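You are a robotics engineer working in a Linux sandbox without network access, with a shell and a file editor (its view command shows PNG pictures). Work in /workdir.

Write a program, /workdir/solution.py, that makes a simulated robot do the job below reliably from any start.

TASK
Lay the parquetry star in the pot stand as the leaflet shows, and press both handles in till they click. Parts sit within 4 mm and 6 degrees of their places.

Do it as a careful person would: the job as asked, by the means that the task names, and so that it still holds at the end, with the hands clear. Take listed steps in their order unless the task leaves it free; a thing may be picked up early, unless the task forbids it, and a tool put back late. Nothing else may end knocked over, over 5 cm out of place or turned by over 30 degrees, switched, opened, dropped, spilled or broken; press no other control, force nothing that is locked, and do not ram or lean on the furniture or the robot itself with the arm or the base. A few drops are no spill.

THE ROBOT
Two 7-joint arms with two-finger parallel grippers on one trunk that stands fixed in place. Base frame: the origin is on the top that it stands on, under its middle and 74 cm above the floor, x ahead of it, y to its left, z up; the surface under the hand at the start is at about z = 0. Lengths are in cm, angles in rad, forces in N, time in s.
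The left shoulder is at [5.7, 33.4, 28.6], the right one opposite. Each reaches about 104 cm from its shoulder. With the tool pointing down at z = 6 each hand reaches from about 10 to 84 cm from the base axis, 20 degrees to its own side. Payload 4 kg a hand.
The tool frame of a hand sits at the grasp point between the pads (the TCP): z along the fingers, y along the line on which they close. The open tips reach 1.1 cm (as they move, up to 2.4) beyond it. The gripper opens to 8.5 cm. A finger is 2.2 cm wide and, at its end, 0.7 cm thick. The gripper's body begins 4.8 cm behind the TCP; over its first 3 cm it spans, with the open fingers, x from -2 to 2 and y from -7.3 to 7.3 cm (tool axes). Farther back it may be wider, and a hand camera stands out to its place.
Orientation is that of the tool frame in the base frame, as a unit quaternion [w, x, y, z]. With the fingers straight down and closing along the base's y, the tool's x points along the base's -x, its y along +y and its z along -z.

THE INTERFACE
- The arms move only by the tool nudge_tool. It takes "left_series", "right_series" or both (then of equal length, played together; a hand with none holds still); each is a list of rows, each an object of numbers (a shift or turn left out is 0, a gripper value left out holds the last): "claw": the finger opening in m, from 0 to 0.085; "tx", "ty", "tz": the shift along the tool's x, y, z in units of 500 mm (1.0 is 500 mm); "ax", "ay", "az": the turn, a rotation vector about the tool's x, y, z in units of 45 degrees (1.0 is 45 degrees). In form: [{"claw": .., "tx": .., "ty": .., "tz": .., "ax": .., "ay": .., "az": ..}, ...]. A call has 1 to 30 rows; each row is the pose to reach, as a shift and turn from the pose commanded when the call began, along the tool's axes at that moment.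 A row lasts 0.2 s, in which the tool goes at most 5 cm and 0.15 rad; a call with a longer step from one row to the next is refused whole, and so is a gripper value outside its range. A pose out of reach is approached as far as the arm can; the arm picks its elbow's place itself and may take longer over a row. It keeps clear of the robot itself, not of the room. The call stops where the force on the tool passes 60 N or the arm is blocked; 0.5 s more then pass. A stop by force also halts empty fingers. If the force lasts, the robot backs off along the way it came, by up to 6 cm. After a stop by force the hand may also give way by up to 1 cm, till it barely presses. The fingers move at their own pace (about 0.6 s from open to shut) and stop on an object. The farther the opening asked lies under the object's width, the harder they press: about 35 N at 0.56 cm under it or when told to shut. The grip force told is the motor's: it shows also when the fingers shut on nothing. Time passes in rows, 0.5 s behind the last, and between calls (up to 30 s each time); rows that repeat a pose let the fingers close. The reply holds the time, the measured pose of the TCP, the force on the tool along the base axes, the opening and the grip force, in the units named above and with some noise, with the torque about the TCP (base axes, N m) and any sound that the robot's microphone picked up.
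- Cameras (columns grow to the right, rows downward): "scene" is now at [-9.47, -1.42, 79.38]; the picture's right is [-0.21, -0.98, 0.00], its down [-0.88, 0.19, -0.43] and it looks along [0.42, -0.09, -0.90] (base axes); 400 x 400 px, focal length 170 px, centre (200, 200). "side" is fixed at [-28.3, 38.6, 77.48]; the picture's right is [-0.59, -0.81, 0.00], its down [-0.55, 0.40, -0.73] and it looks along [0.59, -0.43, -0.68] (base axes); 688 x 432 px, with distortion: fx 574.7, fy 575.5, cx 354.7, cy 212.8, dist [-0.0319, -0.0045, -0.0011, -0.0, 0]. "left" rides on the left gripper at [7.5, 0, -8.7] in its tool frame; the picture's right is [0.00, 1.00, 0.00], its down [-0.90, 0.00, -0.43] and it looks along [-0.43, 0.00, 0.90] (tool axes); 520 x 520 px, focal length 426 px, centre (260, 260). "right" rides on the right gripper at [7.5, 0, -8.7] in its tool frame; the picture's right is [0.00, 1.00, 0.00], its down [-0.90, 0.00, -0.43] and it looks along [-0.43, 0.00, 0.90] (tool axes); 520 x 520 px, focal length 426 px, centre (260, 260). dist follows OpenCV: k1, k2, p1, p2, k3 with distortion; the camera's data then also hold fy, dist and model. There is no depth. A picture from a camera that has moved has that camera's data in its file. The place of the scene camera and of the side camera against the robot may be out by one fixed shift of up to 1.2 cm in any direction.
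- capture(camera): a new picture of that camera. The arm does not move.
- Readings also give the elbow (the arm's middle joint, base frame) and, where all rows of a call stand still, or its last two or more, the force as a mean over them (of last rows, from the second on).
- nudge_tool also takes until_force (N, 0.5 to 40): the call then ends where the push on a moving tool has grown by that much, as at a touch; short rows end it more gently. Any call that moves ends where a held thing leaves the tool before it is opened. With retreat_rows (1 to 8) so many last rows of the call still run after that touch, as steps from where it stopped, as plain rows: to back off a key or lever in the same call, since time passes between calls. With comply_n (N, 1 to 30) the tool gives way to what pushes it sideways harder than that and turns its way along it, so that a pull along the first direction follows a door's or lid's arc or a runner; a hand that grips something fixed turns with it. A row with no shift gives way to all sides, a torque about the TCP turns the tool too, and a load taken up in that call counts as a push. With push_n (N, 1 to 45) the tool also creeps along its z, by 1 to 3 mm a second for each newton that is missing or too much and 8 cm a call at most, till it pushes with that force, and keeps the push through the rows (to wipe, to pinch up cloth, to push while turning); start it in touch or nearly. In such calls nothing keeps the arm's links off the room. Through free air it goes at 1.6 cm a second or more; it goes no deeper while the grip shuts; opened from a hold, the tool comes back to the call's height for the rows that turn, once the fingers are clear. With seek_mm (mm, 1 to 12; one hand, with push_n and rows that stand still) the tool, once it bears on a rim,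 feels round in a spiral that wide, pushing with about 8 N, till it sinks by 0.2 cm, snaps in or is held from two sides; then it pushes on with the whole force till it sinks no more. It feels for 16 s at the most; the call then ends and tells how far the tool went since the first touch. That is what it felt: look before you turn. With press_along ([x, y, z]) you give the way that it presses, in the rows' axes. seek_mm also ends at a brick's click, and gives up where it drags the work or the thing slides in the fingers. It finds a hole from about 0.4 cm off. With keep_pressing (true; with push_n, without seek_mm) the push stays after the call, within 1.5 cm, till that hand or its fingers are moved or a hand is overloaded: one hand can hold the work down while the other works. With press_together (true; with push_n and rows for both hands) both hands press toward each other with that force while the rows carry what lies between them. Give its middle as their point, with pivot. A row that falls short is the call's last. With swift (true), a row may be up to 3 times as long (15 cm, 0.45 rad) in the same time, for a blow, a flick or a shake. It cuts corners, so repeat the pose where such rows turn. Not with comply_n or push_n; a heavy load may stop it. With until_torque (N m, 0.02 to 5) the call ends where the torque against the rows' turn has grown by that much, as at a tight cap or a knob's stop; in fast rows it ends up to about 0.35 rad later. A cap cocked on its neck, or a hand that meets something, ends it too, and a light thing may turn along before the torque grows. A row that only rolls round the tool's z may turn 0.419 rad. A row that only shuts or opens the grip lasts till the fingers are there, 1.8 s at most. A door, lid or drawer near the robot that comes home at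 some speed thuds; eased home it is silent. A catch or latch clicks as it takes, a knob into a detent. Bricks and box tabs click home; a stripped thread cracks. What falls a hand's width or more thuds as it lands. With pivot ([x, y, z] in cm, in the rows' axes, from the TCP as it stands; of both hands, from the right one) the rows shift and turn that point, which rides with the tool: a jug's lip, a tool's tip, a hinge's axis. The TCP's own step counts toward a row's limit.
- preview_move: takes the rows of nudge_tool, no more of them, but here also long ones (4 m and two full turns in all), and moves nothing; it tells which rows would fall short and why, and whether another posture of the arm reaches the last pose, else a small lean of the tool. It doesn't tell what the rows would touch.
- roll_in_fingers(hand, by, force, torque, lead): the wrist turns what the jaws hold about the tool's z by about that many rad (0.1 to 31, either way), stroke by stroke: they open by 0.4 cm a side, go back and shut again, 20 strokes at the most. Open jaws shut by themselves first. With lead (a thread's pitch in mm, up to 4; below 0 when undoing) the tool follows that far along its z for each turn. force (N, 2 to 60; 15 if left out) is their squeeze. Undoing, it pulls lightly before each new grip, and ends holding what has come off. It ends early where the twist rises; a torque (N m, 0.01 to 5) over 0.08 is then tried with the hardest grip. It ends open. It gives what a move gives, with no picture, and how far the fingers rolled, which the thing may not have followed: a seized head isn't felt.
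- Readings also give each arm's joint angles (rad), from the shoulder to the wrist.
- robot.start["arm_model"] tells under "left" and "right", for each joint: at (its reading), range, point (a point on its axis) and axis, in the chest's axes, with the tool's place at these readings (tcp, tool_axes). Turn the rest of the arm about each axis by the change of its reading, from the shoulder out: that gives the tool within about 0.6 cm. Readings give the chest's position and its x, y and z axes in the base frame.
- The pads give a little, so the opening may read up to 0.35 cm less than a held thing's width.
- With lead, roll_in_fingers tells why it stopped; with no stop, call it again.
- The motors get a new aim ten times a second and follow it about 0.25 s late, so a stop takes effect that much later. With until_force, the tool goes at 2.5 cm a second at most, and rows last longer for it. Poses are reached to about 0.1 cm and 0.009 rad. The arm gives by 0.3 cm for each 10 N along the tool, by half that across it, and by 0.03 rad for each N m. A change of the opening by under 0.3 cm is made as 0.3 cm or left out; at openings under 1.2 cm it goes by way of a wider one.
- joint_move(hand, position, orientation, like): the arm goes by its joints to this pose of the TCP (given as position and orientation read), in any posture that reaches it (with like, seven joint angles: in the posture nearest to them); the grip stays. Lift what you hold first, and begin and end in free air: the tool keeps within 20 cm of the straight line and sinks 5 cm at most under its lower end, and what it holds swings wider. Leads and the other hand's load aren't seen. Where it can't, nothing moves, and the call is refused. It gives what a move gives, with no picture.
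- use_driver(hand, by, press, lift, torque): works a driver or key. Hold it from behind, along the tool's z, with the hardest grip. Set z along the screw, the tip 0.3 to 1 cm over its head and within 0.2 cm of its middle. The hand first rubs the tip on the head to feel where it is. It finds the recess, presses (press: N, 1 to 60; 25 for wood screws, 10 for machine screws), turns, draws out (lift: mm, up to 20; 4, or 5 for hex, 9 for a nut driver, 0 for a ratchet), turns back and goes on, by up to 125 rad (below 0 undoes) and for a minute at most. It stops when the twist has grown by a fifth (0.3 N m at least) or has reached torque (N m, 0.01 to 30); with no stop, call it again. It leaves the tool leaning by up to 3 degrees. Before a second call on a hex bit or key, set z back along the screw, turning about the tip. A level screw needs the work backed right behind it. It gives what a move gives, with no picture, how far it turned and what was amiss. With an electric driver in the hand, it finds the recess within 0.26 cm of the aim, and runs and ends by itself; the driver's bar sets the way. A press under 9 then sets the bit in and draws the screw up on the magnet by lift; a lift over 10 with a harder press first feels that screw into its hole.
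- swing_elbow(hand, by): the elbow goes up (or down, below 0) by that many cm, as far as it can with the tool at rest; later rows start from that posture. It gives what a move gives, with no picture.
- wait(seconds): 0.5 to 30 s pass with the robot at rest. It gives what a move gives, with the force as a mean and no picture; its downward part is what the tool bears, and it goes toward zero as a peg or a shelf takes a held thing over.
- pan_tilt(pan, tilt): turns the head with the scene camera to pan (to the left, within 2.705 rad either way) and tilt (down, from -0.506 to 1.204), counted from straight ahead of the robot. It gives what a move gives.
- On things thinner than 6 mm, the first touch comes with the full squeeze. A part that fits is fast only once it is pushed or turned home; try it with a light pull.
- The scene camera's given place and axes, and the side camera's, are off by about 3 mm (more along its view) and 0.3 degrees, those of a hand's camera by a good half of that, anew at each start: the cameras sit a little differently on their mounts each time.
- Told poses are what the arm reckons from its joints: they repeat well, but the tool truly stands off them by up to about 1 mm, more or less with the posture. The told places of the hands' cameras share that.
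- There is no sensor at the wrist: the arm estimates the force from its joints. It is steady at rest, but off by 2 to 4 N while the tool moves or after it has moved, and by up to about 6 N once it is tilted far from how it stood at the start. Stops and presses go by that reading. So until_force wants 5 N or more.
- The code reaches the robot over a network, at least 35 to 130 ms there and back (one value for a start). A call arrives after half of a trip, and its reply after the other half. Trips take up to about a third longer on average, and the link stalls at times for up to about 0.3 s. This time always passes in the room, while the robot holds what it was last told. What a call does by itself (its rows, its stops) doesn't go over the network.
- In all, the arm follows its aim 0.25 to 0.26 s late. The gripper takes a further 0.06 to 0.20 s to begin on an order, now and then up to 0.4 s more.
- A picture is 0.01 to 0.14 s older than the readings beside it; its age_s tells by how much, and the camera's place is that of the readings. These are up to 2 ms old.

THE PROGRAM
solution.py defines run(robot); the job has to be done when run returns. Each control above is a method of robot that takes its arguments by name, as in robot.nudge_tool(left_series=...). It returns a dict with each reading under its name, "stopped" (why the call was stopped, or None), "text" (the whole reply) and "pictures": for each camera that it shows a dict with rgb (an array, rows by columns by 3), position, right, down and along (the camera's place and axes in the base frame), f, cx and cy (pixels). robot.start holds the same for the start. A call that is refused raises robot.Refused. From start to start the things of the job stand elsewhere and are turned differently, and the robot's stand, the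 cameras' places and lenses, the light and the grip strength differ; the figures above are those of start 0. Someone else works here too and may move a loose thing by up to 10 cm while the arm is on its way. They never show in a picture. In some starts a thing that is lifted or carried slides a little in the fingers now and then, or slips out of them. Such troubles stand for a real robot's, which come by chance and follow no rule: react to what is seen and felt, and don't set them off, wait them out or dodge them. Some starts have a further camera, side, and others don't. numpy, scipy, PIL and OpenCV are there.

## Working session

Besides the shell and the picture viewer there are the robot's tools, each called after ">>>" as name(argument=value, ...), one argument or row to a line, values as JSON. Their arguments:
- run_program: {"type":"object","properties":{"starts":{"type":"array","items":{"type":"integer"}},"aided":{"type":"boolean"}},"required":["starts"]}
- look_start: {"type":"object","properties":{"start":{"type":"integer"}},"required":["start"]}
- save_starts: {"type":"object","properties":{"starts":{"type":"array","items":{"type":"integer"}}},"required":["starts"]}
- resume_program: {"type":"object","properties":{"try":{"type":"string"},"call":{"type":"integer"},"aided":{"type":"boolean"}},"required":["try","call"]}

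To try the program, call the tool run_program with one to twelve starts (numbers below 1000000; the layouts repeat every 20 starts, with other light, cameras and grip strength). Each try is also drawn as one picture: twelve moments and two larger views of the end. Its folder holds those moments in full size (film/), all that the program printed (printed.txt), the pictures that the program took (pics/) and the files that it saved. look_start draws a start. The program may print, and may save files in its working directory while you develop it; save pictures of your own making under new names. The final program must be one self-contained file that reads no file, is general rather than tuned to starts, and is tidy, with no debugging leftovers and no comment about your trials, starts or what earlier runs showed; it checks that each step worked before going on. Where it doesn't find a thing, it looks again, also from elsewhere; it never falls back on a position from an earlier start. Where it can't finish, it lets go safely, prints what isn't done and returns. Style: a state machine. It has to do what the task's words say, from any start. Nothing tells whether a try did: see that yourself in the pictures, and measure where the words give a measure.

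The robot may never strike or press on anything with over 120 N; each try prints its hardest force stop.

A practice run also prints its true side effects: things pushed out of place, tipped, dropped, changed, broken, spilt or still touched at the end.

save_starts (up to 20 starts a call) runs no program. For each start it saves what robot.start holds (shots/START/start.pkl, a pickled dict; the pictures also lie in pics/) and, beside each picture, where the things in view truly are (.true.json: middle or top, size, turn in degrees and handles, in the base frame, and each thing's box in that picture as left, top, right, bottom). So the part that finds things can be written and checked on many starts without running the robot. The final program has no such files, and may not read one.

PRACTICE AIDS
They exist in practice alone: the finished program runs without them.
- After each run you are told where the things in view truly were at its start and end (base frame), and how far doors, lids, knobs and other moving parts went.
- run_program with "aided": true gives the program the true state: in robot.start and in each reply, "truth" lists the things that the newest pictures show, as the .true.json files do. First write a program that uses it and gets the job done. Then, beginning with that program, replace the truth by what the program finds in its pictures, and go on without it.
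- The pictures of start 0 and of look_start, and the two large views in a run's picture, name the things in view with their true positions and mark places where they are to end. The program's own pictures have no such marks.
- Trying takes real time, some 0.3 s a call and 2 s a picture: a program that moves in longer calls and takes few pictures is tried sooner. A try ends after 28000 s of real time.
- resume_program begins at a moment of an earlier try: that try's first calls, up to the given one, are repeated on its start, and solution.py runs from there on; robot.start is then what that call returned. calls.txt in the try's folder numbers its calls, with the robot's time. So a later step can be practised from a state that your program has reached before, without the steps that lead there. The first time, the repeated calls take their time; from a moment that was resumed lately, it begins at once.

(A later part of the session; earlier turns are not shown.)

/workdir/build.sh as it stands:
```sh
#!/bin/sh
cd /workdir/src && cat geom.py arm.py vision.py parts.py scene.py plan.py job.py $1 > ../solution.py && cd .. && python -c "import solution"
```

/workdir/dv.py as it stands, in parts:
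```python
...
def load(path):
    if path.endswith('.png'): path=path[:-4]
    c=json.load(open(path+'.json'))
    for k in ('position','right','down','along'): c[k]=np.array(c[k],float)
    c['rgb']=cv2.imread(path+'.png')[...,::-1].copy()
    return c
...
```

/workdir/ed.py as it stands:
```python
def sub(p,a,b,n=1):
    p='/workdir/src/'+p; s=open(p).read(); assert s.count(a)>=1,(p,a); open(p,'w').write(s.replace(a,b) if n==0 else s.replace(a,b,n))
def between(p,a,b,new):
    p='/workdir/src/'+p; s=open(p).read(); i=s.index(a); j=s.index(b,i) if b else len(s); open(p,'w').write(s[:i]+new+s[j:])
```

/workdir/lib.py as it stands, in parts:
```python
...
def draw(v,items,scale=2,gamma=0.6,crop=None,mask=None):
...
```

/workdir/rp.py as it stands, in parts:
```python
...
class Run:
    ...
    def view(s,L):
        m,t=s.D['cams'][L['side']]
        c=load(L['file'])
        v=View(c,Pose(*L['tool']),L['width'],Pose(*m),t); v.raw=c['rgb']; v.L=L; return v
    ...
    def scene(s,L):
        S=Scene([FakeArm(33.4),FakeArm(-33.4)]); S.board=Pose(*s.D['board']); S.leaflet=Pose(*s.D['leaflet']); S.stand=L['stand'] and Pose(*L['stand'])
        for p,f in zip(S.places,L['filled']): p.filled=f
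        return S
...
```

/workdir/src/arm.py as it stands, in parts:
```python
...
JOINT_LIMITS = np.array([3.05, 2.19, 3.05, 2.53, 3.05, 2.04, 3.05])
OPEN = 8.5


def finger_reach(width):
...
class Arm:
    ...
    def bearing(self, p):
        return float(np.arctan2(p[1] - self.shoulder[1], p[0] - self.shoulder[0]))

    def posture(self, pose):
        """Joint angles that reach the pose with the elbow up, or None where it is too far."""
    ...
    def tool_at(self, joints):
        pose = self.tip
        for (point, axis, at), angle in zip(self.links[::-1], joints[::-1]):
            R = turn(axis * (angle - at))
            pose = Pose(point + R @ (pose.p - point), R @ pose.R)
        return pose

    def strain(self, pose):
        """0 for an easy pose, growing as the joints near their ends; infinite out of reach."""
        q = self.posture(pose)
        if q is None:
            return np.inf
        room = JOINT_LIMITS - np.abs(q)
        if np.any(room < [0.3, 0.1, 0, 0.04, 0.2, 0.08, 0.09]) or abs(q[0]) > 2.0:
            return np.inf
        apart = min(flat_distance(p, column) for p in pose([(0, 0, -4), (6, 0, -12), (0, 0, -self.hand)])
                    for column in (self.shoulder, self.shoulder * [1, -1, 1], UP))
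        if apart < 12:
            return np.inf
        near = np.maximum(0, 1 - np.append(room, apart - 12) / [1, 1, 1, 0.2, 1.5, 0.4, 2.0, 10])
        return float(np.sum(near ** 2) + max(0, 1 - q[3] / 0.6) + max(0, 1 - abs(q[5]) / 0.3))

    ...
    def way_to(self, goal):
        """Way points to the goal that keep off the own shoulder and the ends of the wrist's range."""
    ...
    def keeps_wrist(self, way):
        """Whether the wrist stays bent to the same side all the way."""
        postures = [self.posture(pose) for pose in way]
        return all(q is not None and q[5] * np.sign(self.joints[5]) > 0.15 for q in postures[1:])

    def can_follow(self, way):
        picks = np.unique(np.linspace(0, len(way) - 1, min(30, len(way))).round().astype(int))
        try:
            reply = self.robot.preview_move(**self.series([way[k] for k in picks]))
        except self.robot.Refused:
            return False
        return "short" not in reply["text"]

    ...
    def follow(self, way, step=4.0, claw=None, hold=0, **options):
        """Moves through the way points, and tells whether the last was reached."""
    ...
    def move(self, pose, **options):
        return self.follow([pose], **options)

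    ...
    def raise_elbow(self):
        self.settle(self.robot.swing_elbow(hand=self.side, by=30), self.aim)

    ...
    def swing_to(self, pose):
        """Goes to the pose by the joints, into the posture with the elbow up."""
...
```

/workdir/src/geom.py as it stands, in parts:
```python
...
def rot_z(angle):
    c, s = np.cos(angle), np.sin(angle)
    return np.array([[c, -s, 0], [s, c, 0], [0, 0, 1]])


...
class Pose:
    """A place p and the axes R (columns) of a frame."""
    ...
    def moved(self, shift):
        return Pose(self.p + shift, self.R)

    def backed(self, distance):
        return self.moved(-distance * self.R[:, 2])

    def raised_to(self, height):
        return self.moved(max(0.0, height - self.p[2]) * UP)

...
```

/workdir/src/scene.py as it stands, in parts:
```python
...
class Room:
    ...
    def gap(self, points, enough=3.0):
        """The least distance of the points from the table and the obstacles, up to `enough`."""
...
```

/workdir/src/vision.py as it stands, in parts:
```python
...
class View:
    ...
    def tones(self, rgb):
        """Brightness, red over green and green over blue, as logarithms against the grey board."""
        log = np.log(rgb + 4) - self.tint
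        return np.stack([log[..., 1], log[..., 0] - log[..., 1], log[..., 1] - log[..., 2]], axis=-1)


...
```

```bash
cd /workdir && cat src/job.py
```

```text
# ---------------------------------------------------------------- the job

class Job:
    """A state machine: each state is a method that returns the next state."""

    STEP_LIMIT, SURVEY_LIMIT = 420, 7

    def __init__(self, robot):
        self.robot = robot
        self.arms = [Arm(robot, side) for side in ("left", "right")]
        self.scene = Scene(self.arms)
        self.planner = Planner(self.scene, self.arms)
        self.task = self.place = None
        self.holding = self.inspected = False
        self.surveys = 0

    def run(self):
        state = self.survey
        for _ in range(self.STEP_LIMIT):
            if state == self.finish:
                break
            try:
                state = state()
            except self.robot.Refused:
                state = self.put_aside if self.holding else self.survey
        self.finish()

    # ------------------------------------------------------------ moving about

    def park(self, arm):
        side = np.sign(arm.shoulder[1])
        pose = hand_down(arm.shoulder * [1, 1, 0] + 28 * heading(side * rad(72)) + 32 * UP, side * rad(30))
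        return flat_distance(arm.pose.p, pose.p) < 1 or self.travel(arm, pose, claw=OPEN, lowest=32)

    def travel(self, arm, goal, claw=None, lowest=0.0):
        """Goes to the goal over everything that is in the way, as low as that allows."""
        points = hand_points(max(arm.width, claw or 0))
        if self.holding and arm is self.task.arm:
            points = np.vstack([points, self.task.hold(self.task.thing.points())])
        if abs(arm.joints[2]) > 0.6:
            arm.raise_elbow()
        way = arm.way_to(goal)
        for height in np.arange(max(lowest, min(way[0].p[2], goal.p[2])), 42, 1.0):
            raised = [pose.raised_to(height) for pose in way]
            if self.clear(raised, points, 0.9):
                if arm.keeps_wrist(raised) and arm.can_follow(raised + [goal]):
                    return arm.follow(raised + [goal], claw=claw)
                break
        return self.swing(arm, goal, points, claw, lowest)

    def swing(self, arm, goal, points, claw, lowest):
        """Goes to the goal by the joints, higher up, where a straight way would lock the wrist."""
        for height in np.arange(max(lowest, 16), 42, 5.0):
            start, end = arm.aim.raised_to(height), goal.raised_to(height)
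            if arm.strain(end) == np.inf or not (arm.can_follow([start]) and arm.move(start, claw=claw)):
                continue
            way = [arm.tool_at(joints) for joints in np.linspace(arm.joints, arm.posture(end), 25)]
            if self.clear(way, points, 2.9) and arm.swing_to(end):
                return arm.can_follow([goal]) and arm.move(goal)
        return False

    def clear(self, way, points, margin):
        """Whether the way passes over all that is known, and over the stand wherever that may be by now."""
        if self.scene.stand is None:
            return min(pose.p[2] for pose in way) >= 28
        swept = np.vstack([pose(points) for pose in way])
        return swept[:, 2].min() > 3.1 + margin and self.scene.room().gap(swept) > margin

    def take_over(self, arm):
        """Gets the other arm out of this one's way."""
        self.planner.busy = arm
        return all(self.park(other) for other in self.arms if other is not arm)

    def overview(self, arm, p, height, count=2):
        """Views of the point from above, with the hand turned another way for each."""
        views, room, yaw = [], self.scene.room(), arm.aim.yaw
        for z, turned in itertools.product((height, height + 8), rad([0, 40, -40, 80, -80, 120, -120, 160, -160])):
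            pose = hand_down(p * [1, 1, 0] + z * UP, yaw + turned)
            if (len(views) < count and all(abs(wrap(pose.yaw - view.tool.yaw)) > rad(70) for view in views)
                    and arm.strain(pose) < 1.2 and room.gap(pose(hand_points(OPEN))) > 1
                    and self.travel(arm, pose, claw=None if self.holding else OPEN)):
                views.append(arm.look())
        return views

    def take_best(self, poses):
        """The arm and the pose, of those given, that go together best; the other arm makes way."""
        arm, pose = min(itertools.product(self.arms, poses),
                        key=lambda pair: pair[0].strain(pair[1]) + 0.4 * (pair[0] is not self.planner.busy))
        self.take_over(arm)
        return arm, pose

    def arm_over(self, p):
        return self.take_best([hand_down(p * [1, 1, 0] + 14 * UP, yaw) for yaw in rad([0, 60, -60])])[0]

    # ------------------------------------------------------------ states

    def survey(self):
        """Sweeps both hand cameras over the table and finds everything on it."""
        scene = self.scene
        if self.surveys == self.SURVEY_LIMIT:
            return self.finish
        shift = np.array([(0, 0, 0), (4, 8, -2), (-3, -5, -3), (7, 3, 2)][self.surveys % 4])
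        self.surveys += 1
        self.planner.refused.clear()
        views = []
        for arm, stations in zip(self.arms, ((52, 36, 20, 4), (-58, -42, -26, -10))):
            self.take_over(arm)
            own = [arm.look() for y in stations
                   if self.travel(arm, hand_down(shift + (37, y, 33), 0.0, rad(-15)), claw=OPEN, lowest=33)]
            if arm.tint is None:
                mount, match = camera_mount(own) if len(own) > 2 else (None, 0)
                if match < 0.6:
                    return self.survey
                arm.mount, arm.tint = mount, board_tint(own)
                own = [view.corrected(arm.mount, arm.tint) for view in own]
            views += own
        scene.board = scene.board or find_board(views)
        scene.leaflet = scene.leaflet or (scene.board and find_leaflet(views, scene.board))
        stand = scene.leaflet and find_stand(views, scene.stand.yaw if scene.stand else 0.0)
        if not stand:
            return self.survey
        scene.stand = stand.pose
        scene.scan(views)
        return self.inspect if any(scene.over_stand(thing) for thing in scene.loose) else self.choose

    def choose(self):
        scene = self.scene
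        for place in scene.places:
            if place.filled and not (place.true and place.home) and place.tries < 4:
                self.place = place
                return self.press if place.kind == "handle" else self.feel if place.true else self.nudge
        places = scene.open_places()
        if not places or (places[0].kind == "handle" and len(places) == 2 and not self.inspected):
            return self.finish if self.inspected else self.inspect
        self.task = self.planner.next_task()
        return self.approach if self.task else self.survey

    def approach(self):
        """Looks at the part closely from two sides, since it may have been moved."""
        task, scene = self.task, self.scene
        arm, thing, grasp = task.arm, task.thing, task.grasp()
        self.take_over(arm)
        room = scene.room()
        outward = heading(arm.bearing(grasp.p))
        aside = [grasp.backed(9).moved(2 * UP + 6 * s * way) for way in (thing.pose.R[:, 1] * [1, 1, 0], outward) for s in (1, -1)]
        first = min(aside, key=lambda pose: arm.strain(pose) + 9 * (room.gap(pose(hand_points(OPEN))) < 1.5)
                    + 0.5 * aside.index(pose))
        if not self.travel(arm, first, claw=OPEN):
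            return self.refuse
        views = [arm.look()]
        if not self.travel(arm, grasp.backed(5), claw=max(task.grip.opening, 6.0)):
            return self.refuse
        views.append(arm.look())
        scene.scan(views)
        seen = [other for other in scene.loose if scene.same(other, thing)]
        if not seen:
            return self.search
        moved = seen[0].pose
        thing.pose = min((moved, moved @ HALF_TURN), key=lambda pose: np.linalg.norm(rotvec(pose.R @ thing.pose.R.T)))
        scene.loose[scene.loose.index(seen[0])] = thing
        usable = self.planner.graspable(thing, task.grip, scene.room(without=thing)) and arm.strain(task.grasp()) < np.inf
        shift = np.linalg.norm(task.grasp().p - grasp.p) + 5 * np.linalg.norm(rotvec(task.grasp().R @ grasp.R.T))
        if usable and shift < 3.5:
            return self.pick
        thing.failures += 0.2
        return self.choose

    def refuse(self):
        """Notes a grip that the arm could not get to."""
        self.planner.refused.add((self.task.arm, self.task.thing, self.task.grip))
        self.task.thing.failures += 0.3
        return self.choose

    def search(self):
        """Looks around where a part was last, after it has been moved or has slipped."""
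        scene, thing = self.scene, self.task.thing
        views = self.overview(self.arm_over(thing.pose.p), thing.pose.p, 22.0)
        if not views:
            return self.survey
        scene.refit_stand(views)
        scene.scan(views)
        return self.inspect if flat_distance(thing.pose.p, scene.stand.p) < 15 else self.choose

    def inspect(self):
        """Looks over the whole stand: what lies in each place, and whether anything lies astray."""
        scene = self.scene
        views = self.overview(self.arm_over(scene.stand.p), scene.stand.p, 15.0, count=3)
        if len(views) < 2 or not scene.refit_stand(views):
            return self.survey
        for place in scene.places:
            if place.kind != "handle":
                scene.judge(place, views)
        scene.loose = [thing for thing in scene.loose if not scene.over_stand(thing)]
        scene.scan(views)
        self.inspected = True
        return self.choose

    def pick(self):
        task = self.task
        arm, grip, grasp = task.arm, task.grip, task.grasp()
        task.origin = task.thing.pose
        if not (arm.move(grasp.backed(2.5), claw=grip.opening) and arm.can_follow([grasp])):
            return self.refuse
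        if arm.move_exactly(grasp, [0, 0, 2], 0.06, until_force=12):
            arm.grip(grip.width - 0.6)
            self.holding = abs(arm.width - grip.width) < 0.3
            task.hold = task.taken = Pose((arm.pose.inverse() @ task.thing.pose).p * [1, 0, 1], task.hold.R)
        if self.holding and arm.move(arm.aim.moved(2.5 * UP), step=1.0) and self.still_held():
            self.scene.loose.remove(task.thing)
            return self.carry if task.place else self.put_aside
        task.thing.failures += 1
        self.let_go(grip.opening)
        return self.search

    def still_held(self):
        arm = self.task.arm
        self.task.thing.pose = arm.pose @ self.task.hold
        return abs(arm.width - self.task.grip.width) < 0.3

    def let_go(self, opening):
        arm = self.task.arm
        arm.grip(opening)
        self.holding = False
        arm.move(arm.aim.backed(4), step=1.5)

    def lost(self):
        """The part has left the fingers."""
        self.still_held()
        self.holding = False
        self.task.arm.move(self.task.arm.aim.moved(3 * UP))
        return self.search

    def measure_hold(self, view):
        """Finds how the part sits in the fingers, as it was taken or slid since, and tells whether it is there."""
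        task = self.task

        def fit(sigma, reaches):
            guess = view.tool @ task.taken
            if task.thing.is_handle:
                return fit_handle(guess, [view], sigma, view.tool.R, reaches)
            return fit_model(guess, [view], tile_edges, sigma, view.tool.R, reaches)

        best = fit((0.1, 0.03, 0.04, 0.008, 0.1 if task.thing.is_handle else 0.012, 0.008), (10, 5, 3))
        slid = fit((0.4, 0.04, 0.3, 0.015, 0.15, 0.01), (30, 12, 5, 3))
        self.note = f"hold match {best.match:.2f} {slid.match:.2f}"
        if slid.match > max(0.55, best.match + 0.15):
            best, task.taken = slid, view.tool.inverse() @ slid.pose
        if best.match > 0.55:
            task.hold = view.tool.inverse() @ best.pose
        return self.still_held() and best.match > 0.55

    def carry(self):
        task = self.task
        arm, goal = task.arm, self.scene.stand @ task.goal
        hover = task.tool_for(goal.moved((2.6 if not task.thing.is_handle else 2.8) * UP))
        arrived = self.travel(arm, hover)
        if not self.still_held():
            return self.lost
        if not arrived:
            self.planner.refused.add((arm, task.place, round(hover.yaw)))
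            return self.put_aside
        return self.align

    def align(self):
        """Sees the held part and the stand in one picture."""
        task, scene = self.task, self.scene
        view = task.arm.look()
        if not self.measure_hold(view):
            return self.put_aside if self.still_held() else self.lost
        if not scene.refit_stand([view], task.thing.solids()):
            return self.regain_stand
        tool = task.tool_for(scene.stand @ task.goal)
        if np.linalg.norm(rotvec(task.hold.R @ task.grip.tool.R)) > 0.2 or task.arm.strain(tool) == np.inf:
            return self.put_aside
        return self.insert if task.thing.is_handle else self.lay

    def regain_stand(self):
        """Looks for the stand from higher up, with the part still in the hand."""
        task, scene = self.task, self.scene
        task.thing.failures += 0.5
        views = self.overview(task.arm, scene.stand.p, 26.0)
        if not self.still_held():
            return self.lost
        return self.carry if task.thing.failures % 1.5 < 1 and scene.relocate_stand(views) else self.put_aside

    def put_aside(self):
        """Sets the held part down on a free spot, or else back where it was."""
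        task, scene = self.task, self.scene
        arm = task.arm
        if task.place:
            task.thing.failures += 0.5
        goals = itertools.chain([] if task.place else [task.goal], self.planner.resting_poses(task), [task.origin])
        for goal in itertools.islice(goals, 6):
            arrived = self.travel(arm, task.tool_for(goal.moved(2.5 * UP)))
            if not self.still_held():
                return self.lost
            if arrived:
                self.measure_hold(arm.look())
                arm.move(task.tool_for(goal.moved(0.1 * UP)), until_force=7)
                self.still_held()
                self.let_go(min(OPEN, task.grip.width + 1.0))
                scene.loose.append(task.thing)
                return self.choose
        return self.finish

    def lay(self):
        """Lowers the tile a little outside its place, slides it in against its neighbours and lets it go."""
        task, scene = self.task, self.scene
        arm, opening = task.arm, TILE_WIDTH + 0.7
        outward = unit(scene.stand.R @ task.goal.p * [1, 1, 0]) * (task.thing.kind != "cream")
        over_rim = (STAND_DEPTH + 0.15) * UP
        if not arm.move(task.tool_for((scene.stand @ task.goal).moved(over_rim + 0.9 * outward)), until_force=8):
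            return self.withdraw
        view = arm.look()
        if not (self.measure_hold(view) and scene.refit_stand([view], task.thing.solids(), slack=0.1)):
            return self.withdraw
        goal, room = scene.stand @ task.goal, scene.room()
        fingers = np.vstack([hand_points(TILE_WIDTH), hand_points(opening)])
        drop = next((z for z in np.arange(0.08, 1.1, 0.02) if room.gap(task.tool_for(goal.moved(z * UP))(fingers)) > 0.14), None)
        if drop is None:
            return self.withdraw
        level = max(drop, over_rim[2]) * UP
        if not (arm.follow([task.tool_for(goal.moved(level + d * outward)) for d in (0.9, 0)], step=0.3)
                and arm.move_exactly(task.tool_for(goal.moved(drop * UP)), task.hold.p, step=0.3)):
            return self.withdraw
        if not self.still_held():
            return self.lost
        self.let_go(opening)
        self.place, task.place.home, task.place.tries = task.place, False, 0
        return self.check

    def withdraw(self):
        """Lifts the part off its place after a try that did not work."""
        task = self.task
        task.arm.move(task.arm.aim.moved(2.5 * UP), step=1.0)
        if not self.still_held():
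            return self.lost
        task.thing.failures += 0.5
        return self.align if task.thing.failures % 1.5 < 1 else self.put_aside

    def check(self):
        """Looks from two sides whether the tile has dropped into its place."""
        scene, place = self.scene, self.place
        p = (scene.stand @ place.pose).p
        views = self.overview(self.planner.busy, p, 11.0)
        self.inspected = False
        place.filled = True
        if len(views) < 2 or not scene.refit_stand(views):
            return self.inspect
        scene.judge(place, views)
        return self.choose if place.filled else self.inspect

    def feel(self):
        """Presses lightly on the tile's outer part, which seats it and tells whether it is down."""
        scene, place = self.scene, self.place
        outward = unit(place.pose.p * [1, 1, 0])
        p = place.pose.p + (0.6 if place.kind == "red" else 1.2) * outward + finger_reach(0) * UP
        p = scene.stand(p) + (STAND_TOP - scene.stand.p[2]) * UP
        arm, touch = self.take_best([hand_down(p, self.planner.busy.aim.yaw + turned) for turned in rad([0, 60, -60, 180])])
        if not self.travel(arm, touch.moved(1.5 * UP), claw=0):
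            place.tries += 1
            return self.choose
        arm.grip(0)
        arm.move(touch.moved(-0.2 * UP), step=0.3, hold=2)
        place.home = arm.pose.p[2] - p[2] < 0.2
        self.note = f"high {arm.pose.p[2] - p[2]:.2f} F {arm.force}"
        arm.move(touch.moved(2 * UP), step=1.0)
        return self.choose if place.home else self.nudge

    def nudge(self):
        """Pushes a tile that rests on the rim or lies askew toward the middle, by its outer corner."""
        scene, place = self.scene, self.place
        place.tries += 1
        outward = unit(place.pose.p * [1, 1, 0])
        corner = (place.pose(ring(TILE, 0.0)[:, 0]) @ outward).max()
        p = (corner + 1.1 - 0.06 * place.tries) * outward + (finger_reach(0) + 0.2) * UP
        yaw = np.arctan2(outward[1], outward[0])
        arm, end = self.take_best([scene.stand @ hand_down(p, yaw + turned) for turned in (0, np.pi)])
        start = end.moved(1.0 * scene.stand.R @ outward)
        if self.travel(arm, start.moved(3 * UP), claw=0) and arm.move(start, until_force=7, step=1.0):
            arm.move(end, until_force=10, step=0.15)
            arm.move(start, step=0.5)
        arm.move(arm.aim.moved(3 * UP))
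        return self.check

    def insert(self):
        """Feeds the handle's pegs into the holes of a tab."""
        task, scene = self.task, self.scene
        arm, pegs = task.arm, [0, 0, -PEG_END]
        arm.heard = ""

        def above(height):
            return task.tool_for((scene.stand @ task.goal).moved(height * UP))

        free = PEG_END - COLLAR
        if not arm.move_exactly(above(free + 0.25), task.hold(pegs), step=0.5):
            return self.withdraw
        arm.move(above(0.1), until_force=6, step=0.15)
        if not self.still_held():
            return self.lost
        if task.thing.pose.p[2] - (scene.stand @ task.goal).p[2] > 0.5:
            return self.withdraw
        self.let_go(OPEN)
        task.place.filled = task.place.true = True
        task.place.home, task.place.tries = arm.heard_click(), 0
        return self.choose

    def press(self):
        """Presses on the middle of a handle's bar with shut fingers, ever harder till it clicks."""
        scene, place = self.scene, self.place
        place.tries += 1
        self.inspected = False
        seat = scene.stand @ place.pose
        arm, above = self.take_best([seat @ hand_down(9 * UP, yaw) for yaw in (0, np.pi)])
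        if not self.travel(arm, above, claw=OPEN):
            return self.choose
        view = arm.look()
        scene.refit_stand([view])
        seat = scene.stand @ place.pose
        fit = fit_handle(seat, [view], (0.1, 0.1, 0.15, 0.03, 0.03, 0.02))
        if fit.match < 0.55 or np.linalg.norm(fit.pose.p - seat.p) > 0.6:
            place.filled = False
            return self.survey
        touch = Pose(fit.pose.p + (finger_reach(0) + BAR_WIDTH / 2) * UP, above.R)
        arm.heard = ""
        arm.move(touch.moved(1.5 * UP), claw=0, hold=4)
        rest = arm.force[2]
        arm.move(touch.moved(-0.5 * UP), until_force=6, step=0.2)
        pushed = arm.aim
        for _ in range(14):
            place.home = arm.heard_click()
            if place.home or abs(arm.force[2] - rest) > 50 or touch.p[2] - arm.pose.p[2] > 0.8:
                break
            arm.aim, pushed = pushed, pushed.moved(-0.2 * UP)
            arm.move(pushed, hold=1)
        arm.move(touch.moved(4 * UP), step=1.0)
        return self.choose

    def finish(self):
        if self.holding:
            self.task.arm.move(self.task.arm.aim.moved(-self.task.arm.aim.p[2] * UP), until_force=7)
            self.let_go(OPEN)
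        for arm in self.arms:
            self.park(arm)
        places = self.scene.places
        missing = [f"{sum(p.kind == kind and not p.filled for p in places)} {kind} not in place"
                   for kind in ORDER if any(p.kind == kind and not p.filled for p in places)]
        missing += ["a handle did not click" if p.kind == "handle" else f"a {p.kind} tile does not lie true"
                    for p in places if p.filled and not (p.true and p.home)]
        print("Not done: " + "; ".join(missing) if missing else "The star is laid and both handles have clicked.")


def run(robot):
    Job(robot).run()
```

```bash
cd /workdir && cat src/dbg.py rp.py lg.sh ed.py t13.py; ls runs
```

```text
import pickle, time, traceback
np.set_printoptions(precision=2, suppress=True, linewidth=200)
LOG, LOOKS, PERCH = [], [], False
class Spy:
    def __init__(s, r): s.r = r; s.start = r.start; s.Refused = r.Refused; s.n = 0; s.truth = []; s.t = 0; s.events = []
    def __getattr__(s, n):
        def f(**k):
            s.n += 1
            try: d = getattr(s.r, n)(**k)
            except s.Refused as e:
                LOG.append(f'    [{s.n}] {n} REFUSED {str(e)[:160]}'); raise
            T = d.get('truth')
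            if T is not None: s.truth = T.get('things', []) if isinstance(T, dict) else T
            s.t = d.get('time_s', s.t)
            if n == 'preview_move':
                if 'short' in d['text']: LOG.append(f'    [{s.n}] preview {d["text"][:260]!r}')
            elif n == 'joint_move': LOG.append(f'    [{s.n}] joint_move {d.get("stopped")} dq {np.abs(np.array(d[k["hand"] + "_joint angles"]) - k["like"]).max():.2f}')
            elif d.get('stopped') or d.get('heard'): LOG.append(f'    [{s.n}] {n} stopped={d.get("stopped")} heard={d.get("heard")} F={d.get("left_force")} {d.get("right_force")}')
            return d
        return f
def terr(spy, kind, pose):
    P = pose([0, 0, -1.7 if kind == 'handle' else -.65]); T = [t for t in spy.truth if kind in t['name']]
    if not T: return ''
    t = min(T, key=lambda t: flat_distance(P, t['centre']))
    yaw = np.degrees(pose.yaw if kind != 'handle' else np.arctan2(pose.R[1, 1], pose.R[0, 1]) + np.pi / 2)
    return f"err {P - t['centre']} yaw {wrap(yaw - t['yaw'], 180):.1f} tilt {np.degrees(pose.tilt):.1f}/{t['tilt']}"
def run(robot):
    spy = Spy(robot); job = Job(spy); cur = ['']; t0 = time.time()
    for arm in job.arms:
        def look(arm=arm, old=arm.look):
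            v = old(); LOOKS.append(dict(n=spy.n, side=arm.side, tool=(arm.pose.p, arm.pose.R), width=arm.width, state=cur[0], truth=spy.truth, cam=np.array(v.picture['position']),
                kind=job.task and job.task.thing.kind, pose=job.task and (job.task.thing.pose.p, job.task.thing.pose.R), hold=job.task and (job.task.hold.p, job.task.hold.R),
                stand=job.scene.stand and (job.scene.stand.p, job.scene.stand.R), filled=[p.filled for p in job.scene.places], place=job.task and job.task.place and job.scene.places.index(job.task.place),
                taken=job.task and (job.task.taken.p, job.task.taken.R), cplace=job.place and job.scene.places.index(job.place))); return v
        arm.look = look
    names = [n for n in 'survey choose approach refuse search pick lost carry align put_aside lay withdraw check insert press review inspect regain_stand nudge feel relocate shove'.split() if hasattr(job, n)]
    for n in names:
        def st(n=n, old=getattr(job, n)):
            cur[0] = n; c0 = time.process_time(); job.note = job.scene.note = ''; k = len(LOG); n0 = spy.n
            nxt = old(); t = job.task; info = ''
            if n == 'survey': info = ' '.join(f'{k}:{sum(x.kind == k for x in job.scene.loose)}' for k in ORDER)
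            elif n == 'choose' and t and nxt.__name__ == 'approach': info = f'{t.thing.kind} {t.thing.pose.p} {t.arm.side} w{t.grip.width}/{t.grip.opening} cost {t.cost:.1f} -> {job.scene.places.index(t.place) if t.place else t.goal.p} q3 {t.arm.joints[2]:.2f}'
            elif n in ('approach', 'align'): info = terr(spy, t.thing.kind, t.thing.pose)
            if n in ('align', 'lay', 'insert'): d = t.hold @ t.grip.tool; info += f' hold {t.hold.p - t.grip.tool.inverse().p} {np.degrees(rotvec(d.R))} stand {job.scene.stand.p} {np.degrees(job.scene.stand.yaw):.1f}'
            if n in ('check', 'feel'): info = terr(spy, job.place.kind, job.scene.stand @ job.place.pose)
            if n == 'inspect': info = ''.join('.ftD'[int(p.filled) + int(p.true) + int(p.home)] for p in job.scene.places) + str([(x.kind, x.pose.p) for x in job.scene.loose if job.scene.over_stand(x)])
            LOG.insert(k, f'{n0:4d} {spy.t:5.0f}s {n}>{nxt.__name__} {info} {job.note}{job.scene.note} cpu {time.process_time() - c0:.1f}')
            return nxt
        st.__name__ = n; setattr(job, n, st)
    if PERCH:
        old_lay = job.lay; rng = np.random.default_rng(int(robot.start['left_position'][0] * 100))
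        def lay():
            t = job.task
            if t.thing.kind == 'red' and not t.thing.failures:
                o = unit(t.goal.p * [1, 1, 0]); t.goal = t.goal.moved(rng.uniform(.1, .45) * o + rng.uniform(-.2, .2) * np.cross(UP, o))
            return old_lay()
        job.lay = lay
    job.STEP_LIMIT = 200
    try: job.run()
    except Exception: LOG.append(traceback.format_exc()); print(LOG[-1][-700:])
    open('log.txt', 'w').write('\n'.join(LOG) + '\n')
    S = job.scene; pk = lambda p: p and (p.p, p.R)
    pickle.dump(dict(looks=LOOKS, cams={a.side: (pk(a.mount), a.tint) for a in job.arms}, board=pk(S.board), leaflet=pk(S.leaflet)), open('looks.pkl', 'wb'))
    from collections import Counter
    print(f'{spy.t:.0f}s sim {time.time() - t0:.0f}s real', {k: v for k, v in Counter(l.split()[2].split('>')[0] for l in LOG if l[:4].strip().isdigit()).items() if k not in ('choose', 'carry', 'align', 'check')})
from lib import *
class FakeArm:
    def __init__(s,y): s.shoulder=np.array([5.7,y,28.6])
class Run:
    def __init__(s,name):
        s.dir=glob.glob(f'/workdir/runs/{name}*')[0]; s.D=pickle.load(open(s.dir+'/looks.pkl','rb')); s.looks=s.D['looks']
        F=sorted((f for f in glob.glob(s.dir+'/pics/*.png') if ('left' in f or 'right' in f) and '/000_' not in f),key=lambda f:int(os.path.basename(f).split('_')[0]))
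        assert len(F)==len(s.looks),(len(F),len(s.looks))
        for f,L in zip(F,s.looks): L['file']=f
    def view(s,L):
        m,t=s.D['cams'][L['side']]
        c=load(L['file'])
        v=View(c,Pose(*L['tool']),L['width'],Pose(*m),t); v.raw=c['rgb']; v.L=L; return v
    def at(s,n): return [L for L in s.looks if L['n']==n][0]
    def scene(s,L):
        S=Scene([FakeArm(33.4),FakeArm(-33.4)]); S.board=Pose(*s.D['board']); S.leaflet=Pose(*s.D['leaflet']); S.stand=L['stand'] and Pose(*L['stand'])
        for p,f in zip(S.places,L['filled']): p.filled=f
        return S
class FakeRobot:
    def __init__(s,n=16): s.start=pickle.load(open(f'/workdir/shots/{n}/start.pkl','rb')); s.start.setdefault('stopped',None)
def arms(n=16):
    r=FakeRobot(n); return [Arm(r,h) for h in ('left','right')]
def outline(t,v):
    eye=t.pose.inverse()(v.camera.p)
    return t.pose(silhouette(HANDLE,eye) if t.is_handle else tile_edges(eye))
def show(R,looks,P,r=200,scale=1.6,rescan=True):
    V=[R.view(L) for L in looks]; S=R.scene(looks[-1])
    if rescan: S.scan(V); print([(t.kind,t.pose.p,round(np.degrees(t.pose.tilt))) for t in S.loose])
    return [draw(v,[(outline(t,v),(0,255,0)) for t in S.loose],scale=scale,crop=(np.array(P,float),r)) for v in V]
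def rng(R,a,b): return [L for L in R.looks if a<=L['n']<=b]
#!/bin/sh
# lg.sh RUN [from-call] [lines]: the unusual lines of a log
for d in runs/$1*; do echo "== $d"; awk -v f=${2:-0} '/^ *[0-9]+ +[0-9]+s/{n=$1} n>=f' $d/log.txt | grep -vE 'approach>pick|pick>carry|carry>align|align>(lay|insert)|lay>check|choose>(approach|feel|nudge|press|inspect)|check>choose|feel>choose' | sed -E 's/ cpu .*//; s/hand would fall short: row [0-9, ]*//; s/\(1 is at the shoulder\)//; s/; the commanded pose.*//; s/stopped=stopped in //; s/the force on the tool changed by as much as was asked/touch/' | cut -c1-150 | head -${3:-25}; done
def sub(p,a,b,n=1):
    p='/workdir/src/'+p; s=open(p).read(); assert s.count(a)>=1,(p,a); open(p,'w').write(s.replace(a,b) if n==0 else s.replace(a,b,n))
def between(p,a,b,new):
    p='/workdir/src/'+p; s=open(p).read(); i=s.index(a); j=s.index(b,i) if b else len(s); open(p,'w').write(s[:i]+new+s[j:])
from t7 import *
class R:
    def __init__(s,k): s.start=pickle.load(open(f'shots/{k}/start.pkl','rb'))
def hpose(c,yaw,tilt):
    R=rot_z(rad(yaw))@rot_y(rad(tilt)); return Pose(np.array(c)+R[:,2]*1.7,R)
for s in range(20):
    T=alltruth(s); r=R(s); arms=[Arm(r,h) for h in('left','right')]; S=Scene(arms); t0=time.time()
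    st=[t for t in T if 'stand' in t['name']][0]['centre']; S.stand=Pose([*st[:2],2.6]); S.board=Pose([*st[:2],.9])
    L=[t for t in T if 'leaf' in t['name']]; S.leaflet=Pose([*L[0]['centre'][:2],0],rot_z(rad(L[0]['yaw']+90)))@Pose([-9.65,0,0]) if L else Pose([st[0]+19,st[1],0])
    for t in T:
        if 'diamond' in t['name']: S.loose.append(Thing(t['name'].split()[0],Pose(np.array(t['centre'])+[0,0,.65 if t['tilt']==0 else 1.0],rot_z(rad(t['yaw'])))))
        if 'handle' in t['name']: S.loose.append(Thing('handle',hpose(t['centre'],t['yaw'],t['tilt'])))
    P=Planner(S,arms); out=[]; mx=0
    for k in range(25):
        if not S.open_places(): break
        t1=time.time(); t=P.next_task(); mx=max(mx,time.time()-t1)
        if t is None: g=[list(P.grasps(x,S.room(x))) for x in S.loose if x.kind==S.open_places()[0].kind][0]; out.append(f'NONE {len(g)} {len(list(P.spots([30,0],S.room())))} {[p.pose.p[1] for p in S.open_places()]} {st}'+str([(x.kind,x.pose.p) for x in S.loose if x.kind==S.open_places()[0].kind])); break
        if t.place: t.place.filled=True; S.loose.remove(t.thing)
        else: t.thing.pose=t.goal
        if t.cost>1.2 or not t.place or t.thing.is_handle: out.append(f"{t.thing.kind[0]}{t.arm.side[0].upper()}{t.cost:.1f}{'' if t.place else '*'}")
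    print(s,len(T),' '.join(out),round(mx,1))
002_start16
003_start0
004_start17
005_start16
006_start16
007_start101
007_start104
007_start106
007_start109
007_start112
007_start114
007_start117
007_start119
008_start16
009_start16
010_start16
011_start16
012_start0
012_start16
013_start0
013_start16
013_start17
014_start0
014_start1
014_start6
014_start9
015_start1
015_start6
```

```bash
cd /workdir && cat > e1.py <<'EOF'
from ed import *
sub('arm.py','''OPEN = 8.5
''','''OPEN = 8.5
SHELF_FRONT, SHELF_BOTTOM, WRIST_RADIUS = 43.0, 65.0, 7.5
''')
sub('arm.py','''    def strain(self, pose):''','''    def overreach(self, pose):
        """How far the wrist stands out into the space of the wall shelf over the table."""
        x, _, z = pose.backed(self.hand).p
        below = max(0.0, SHELF_BOTTOM - z)
        return max(0.0, x + np.sqrt(WRIST_RADIUS ** 2 - below ** 2) - SHELF_FRONT) if below < WRIST_RADIUS else 0.0

    def lifted(self, pose, height):
        """The pose raised to the height, and drawn in as far as the shelf needs."""
        pose = pose.raised_to(height)
        return pose.moved([-self.overreach(pose), 0, 0])

    def strain(self, pose):''')
sub('arm.py','''        if q is None:
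            return np.inf
        room =''','''        if q is None or self.overreach(pose) > 0.1:
            return np.inf
        room =''')
between('job.py','        if abs(arm.joints[2]) > 0.6:','    def take_over','''        if arm.overreach(arm.aim) > 0.1:
            arm.move(arm.lifted(arm.aim, 0))
        if abs(arm.joints[2]) > 0.6:
            arm.raise_elbow()
        way = arm.way_to(goal)
        for height in np.arange(max(lowest, min(way[0].p[2], goal.p[2])), 42, 1.0):
            raised = [arm.lifted(pose, height) for pose in way]
            if self.clear(raised, points, 0.9):
                whole = [way[0].raised_to(min(height, 22)), *raised, goal.raised_to(min(height, 22)), goal]
                if arm.keeps_wrist(raised) and arm.can_follow(whole):
                    return self.unhindered(arm, arm.follow(whole, claw=claw))
                break
        return self.unhindered(arm, self.swing(arm, goal, points, claw, lowest))

    def unhindered(self, arm, arrived):
        self.bumps += bool(not arrived and arm.stopped and "left the tool" not in arm.stopped)
        return arrived

    def swing(self, arm, goal, points, claw, lowest):
        """Goes to the goal by the joints, higher up, where a straight way would lock the wrist."""
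        for height in np.arange(max(lowest, 16), 42, 5.0):
            start, end = arm.lifted(arm.aim, height), arm.lifted(goal, height)
            rise, descent = [arm.aim.raised_to(min(height, 22)), start], [goal.raised_to(min(height, 22)), goal]
            if arm.strain(end) == np.inf or not (arm.can_follow(rise) and arm.follow(rise, claw=claw)):
                continue
            way = [arm.tool_at(joints) for joints in np.linspace(arm.joints, arm.posture(end), 25)]
            if max(map(arm.overreach, way)) < 1.5 and self.clear(way, points, 2.9) and arm.swing_to(end):
                return arm.can_follow(descent) and arm.follow(descent)
        return False

    def clear(self, way, points, margin):
        """Whether the way passes over all that is known, and over the stand wherever that may be by now."""
        if self.scene.stand is None:
            return min(pose.p[2] for pose in way) >= 28
        swept = np.vstack([pose(points) for pose in way])
        return swept[:, 2].min() > 3.1 + margin and self.scene.room().gap(swept) > margin

''')
sub('job.py','STEP_LIMIT, SURVEY_LIMIT = 420, 7','STEP_LIMIT, SURVEY_LIMIT, BUMP_LIMIT = 420, 7, 3')
sub('job.py','self.surveys = 0','self.surveys = self.bumps = 0')
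sub('job.py','if state == self.finish:','if state == self.finish or self.bumps >= self.BUMP_LIMIT:')
sub('job.py','(7, 3, 2)]','(5, 3, 0)]')
EOF
python e1.py && ./build.sh dbg.py && cat lib.py | head -60 && python - <<'EOF'
import pickle,numpy as np
for s in range(20):
    d=pickle.load(open(f'/workdir/shots/{s}/start.pkl','rb'))
    print(s,d['left_position'],np.round(d['left_joint angles'],1)[[2,4,5,6]],d['right_position'],np.round(d['right_joint angles'],1)[[2,4,5,6]])
EOF
```

```text
import json,glob,pickle,os
for _f in ('geom','arm','vision','parts','scene','plan'):
    if os.path.exists(f'/workdir/src/{_f}.py'): exec(open(f'/workdir/src/{_f}.py').read())
from dv import load,truth
from mont import mont
NOM=Pose([7.53,0,-8.77],np.array([[0,1,0],[-.9026,0,-.4305],[-.4305,0,.9026]]).T)
def mkview(path,width=8.52,mount=Pose([0,0,0]),tint=np.array([4.6,4.6,4.47]),tool=None):
    c=load(path); cam=Pose(c['position'],np.stack([c['right'],c['down'],c['along']],1))
    v=View(c,tool or cam@NOM.inverse(),width,mount,tint); v.raw=c['rgb']; return v
def startview(s,h):
    d=pickle.load(open(f'/workdir/shots/{s}/start.pkl','rb')); w,x,y,z=d[h+'_orientation']
    T=Pose(d[h+'_position'],Rotation.from_quat([x,y,z,w]).as_matrix())
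    v=View(d['pictures'][h],T,d[h+'_width'],Pose([0,0,0]),np.array([4.6,4.6,4.47])); v.raw=d['pictures'][h]['rgb']; return v
def draw(v,items,scale=2,gamma=0.6,crop=None,mask=None):
    im=(255*(v.raw/255.)**gamma).astype(np.uint8)[...,::-1].copy()
    if mask is not None: im[mask==0,0]=150
    im=cv2.resize(im,None,fx=scale,fy=scale,interpolation=cv2.INTER_CUBIC)
    for segs,col in items:
        for a,b in ((v.project(segs)+.5)*scale-.5):
            cv2.line(im,tuple((np.clip(a,-9e3,9e3)*16).astype(int).tolist()),tuple((np.clip(b,-9e3,9e3)*16).astype(int).tolist()),col,1,cv2.LINE_AA,4)
    if crop is not None:
        P,r=crop; u=(v.project(P)*scale).astype(int); im=np.pad(im,((r*4,r*4),(r*4,r*4),(0,0))); u=np.clip(u+r*4,r,im.shape[0]-r)
        im=im[u[1]-r:u[1]+r,u[0]-r:u[0]+r]
    return im
import warnings,time; warnings.simplefilter('ignore')
np.set_printoptions(precision=2,suppress=True,linewidth=170)
def survey_views(R):
    out=[]
    for h in('left','right'):
        F=sorted(glob.glob(R+f'/pics/*_{h}.png'))[1:]; V=[mkview(f) for f in F]
        m,q=camera_mount(V); t=board_tint(V); out+=[mkview(f,mount=m,tint=t) for f in F]
    return out
0 [40.07, 22.53, 30.19] [-1.5  0.5  1.4  2.3] [45.05, -9.41, 31.05] [-0.4  0.2  1.4  2.5]
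1 [54.42, 40.87, 25.84] [ 1.2 -0.6  1.4 -2.5] [45.37, -7.4, 30.03] [-0.3  0.1  1.4  2.5]
2 [49.19, 23.16, 24.94] [-0.8  0.4  1.2  2.6] [36.68, -8.44, 35.73] [-0.3  0.1  1.5  2.4]
3 [42.47, 17.57, 28.3] [-0.5  0.1  1.2  2.6] [43.39, -15.17, 35.62] [-0.7  0.2  1.5  2.5]
4 [42.59, 17.28, 31.02] [-0.6  0.2  1.3  2.6] [48.43, -24.66, 27.83] [-1.2  0.5  1.4  2.4]
5 [44.28, 31.45, 25.41] [-1.4  0.6  1.3  2.5] [45.13, -8.65, 26.87] [-0.5  0.2  1.3  2.4]
6 [44.86, 9.82, 25.02] [-0.5  0.2  1.2  2.4] [50.87, -29.76, 26.55] [-1.   0.5  1.3  2.6]
7 [43.16, 16.08, 28.54] [-0.7  0.2  1.3  2.5] [40.89, -21.07, 32.52] [-1.1  0.3  1.4  2.5]
8 [42.48, 17.5, 33.26] [-0.6  0.1  1.4  2.6] [43.1, -15.98, 33.43] [-0.8  0.2  1.4  2.5]
9 [42.77, 49.55, 24.79] [ 0.7 -0.2  1.2 -2.5] [37.53, -2.81, 28.75] [-0.1  0.   1.3  2.3]
10 [36.66, 8.34, 32.51] [-0.3  0.1  1.4  2.4] [45.67, -29.44, 28.23] [-1.5  0.7  1.5  2.3]
11 [40.52, 21.72, 34.02] [-1.5  0.5  1.5  2.3] [42.63, -17.32, 34.61] [-0.8  0.2  1.5  2.5]
12 [40.04, 22.56, 32.08] [-1.2  0.3  1.4  2.5] [36.0, -10.87, 35.66] [-0.4  0.1  1.5  2.4]
13 [36.76, 7.86, 33.92] [-0.3  0.1  1.4  2.4] [46.68, -27.95, 30.71] [-1.4  0.6  1.5  2.4]
14 [43.74, 14.1, 25.05] [-0.7  0.3  1.2  2.4] [42.75, -16.95, 30.19] [-0.8  0.2  1.3  2.5]
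15 [42.93, 16.5, 28.43] [-0.7  0.2  1.3  2.5] [39.73, -22.98, 32.77] [-1.3  0.3  1.4  2.5]
16 [42.25, 39.47, 28.99] [ 1.4 -0.3  1.3 -2.5] [37.58, -1.94, 35.24] [-0.   0.   1.5  2.4]
17 [46.73, 44.9, 27.07] [ 1.1 -0.4  1.3 -2.4] [45.39, -7.15, 25.11] [-0.4  0.2  1.2  2.4]
18 [35.54, 12.31, 35.67] [-0.5  0.1  1.5  2.5] [47.99, -25.5, 29.21] [-1.2  0.5  1.4  2.4]
19 [44.32, 31.45, 28.89] [-1.5  0.7  1.5  2.4] [44.93, -9.74, 27.39] [-0.5  0.2  1.3  2.4]
```

```bash
cd /workdir && cat > e1.py <<'EOF'
from ed import *
sub('arm.py','43.0, 65.0, 7.5','43.0, 65.0, 8.5')
sub('job.py','''        if arm.overreach(arm.aim) > 0.1:
            arm.move(arm.lifted(arm.aim, 0))
''','')
sub('job.py','        state = self.survey\n','        state = self.retract\n')
sub('job.py','''    def survey(self):''','''    def retract(self):
        """Draws both hands in, level, so that the arms can rise without meeting the shelf."""
        for arm in self.arms:
            p = np.minimum(arm.aim.p, [34, np.inf, np.inf])
            arm.move(Pose(p, rot_z(arm.bearing(p) - arm.bearing(arm.aim.p)) @ arm.aim.R))
        return self.survey

    def survey(self):''')
sub('dbg.py',"'survey choose","'retract survey choose")
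EOF
python e1.py && ./build.sh dbg.py && grep -n "red" runs/014_start*/log.txt | grep -E "lost|search" | head; ./lg.sh 015 0 14; ./lg.sh 014_start0 0 20
```

```text
== runs/015_start1
== runs/015_start6
== runs/014_start0
   0    44s survey>choose cream:3 black:3 red:6 handle:2 
  50    75s carry>lost  
    [52] nudge_tool row 7 (right hand): the held thing left the tool
  52    75s lost>search  
  53    81s search>inspect  
  59    96s inspect>choose ..............[('cream', array([37.44,  0.83,  3.87]))] m 0.48 off [ 0.02  0.05 -0.25] yaw 0.4
 432   516s carry>lost  
    [434] nudge_tool row 11 (left hand): the held thing left the tool
 434   516s lost>search  
 435   525s search>inspect  
 444   538s inspect>choose DDDDDDDDD.....[] m 0.87 off [ 0.17 -0.06 -0.23] yaw -0.3
 485   581s choose>survey  
 485   616s survey>choose cream:0 black:1 red:2 handle:2 
 552   675s choose>survey  
 552   711s survey>choose cream:0 black:1 red:1 handle:2 
 581   736s approach>choose err [-0.22 -0.16 -1.25] yaw 2.5 tilt 19.5/35 
 592   736s choose>survey  
 592   770s survey>choose cream:0 black:1 red:1 handle:2 
 620   770s choose>survey  
 620   816s survey>choose cream:0 black:1 red:1 handle:2 awk: fatal: cannot open file `runs/015_start1/log.txt' for reading: No such file or directory
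awk: fatal: cannot open file `runs/015_start6/log.txt' for reading: No such file or directory
```

```bash
cd /workdir && cat > u3.py <<'EOF'
from rp import *
def masks(v):
    bright,red,yellow=np.moveaxis(v.tones(cv2.blur(v.rgb,(5,5))),-1,0)
    return {"red": (red - yellow > 0.38) & (red > 0.42),
              "black": (abs(red - yellow - 0.11) < 0.085) & (red < 0.24) & (bright < 0.4),
              "cream": (abs(red - yellow + 0.05) < 0.075) & (abs(red + yellow - 0.31) < 0.14) & (bright > -0.45)}
ims=[]
for name,n in (('014_start0',434),('014_start0',581),('014_start9',0),('013_start17',60)):
    R=Run(name); Ls=[L for L in R.looks if L['n']>=n]; L=Ls[1 if n else 6]; v=R.view(L); M=masks(v)
    a=draw(v,[],scale=1); b=np.zeros_like(a)
    for k,c in (('red',(0,0,255)),('black',(255,80,0)),('cream',(200,255,255))): b[ndimage.binary_opening(M[k]&(v.free>0),np.ones((5,5)))]=c
    ims.append(np.vstack([a,b]))
cv2.imwrite('v/a.png',cv2.resize(np.hstack(ims),None,fx=.8,fy=.8,interpolation=cv2.INTER_AREA))
EOF
python u3.py
```

```text
(no output)
```

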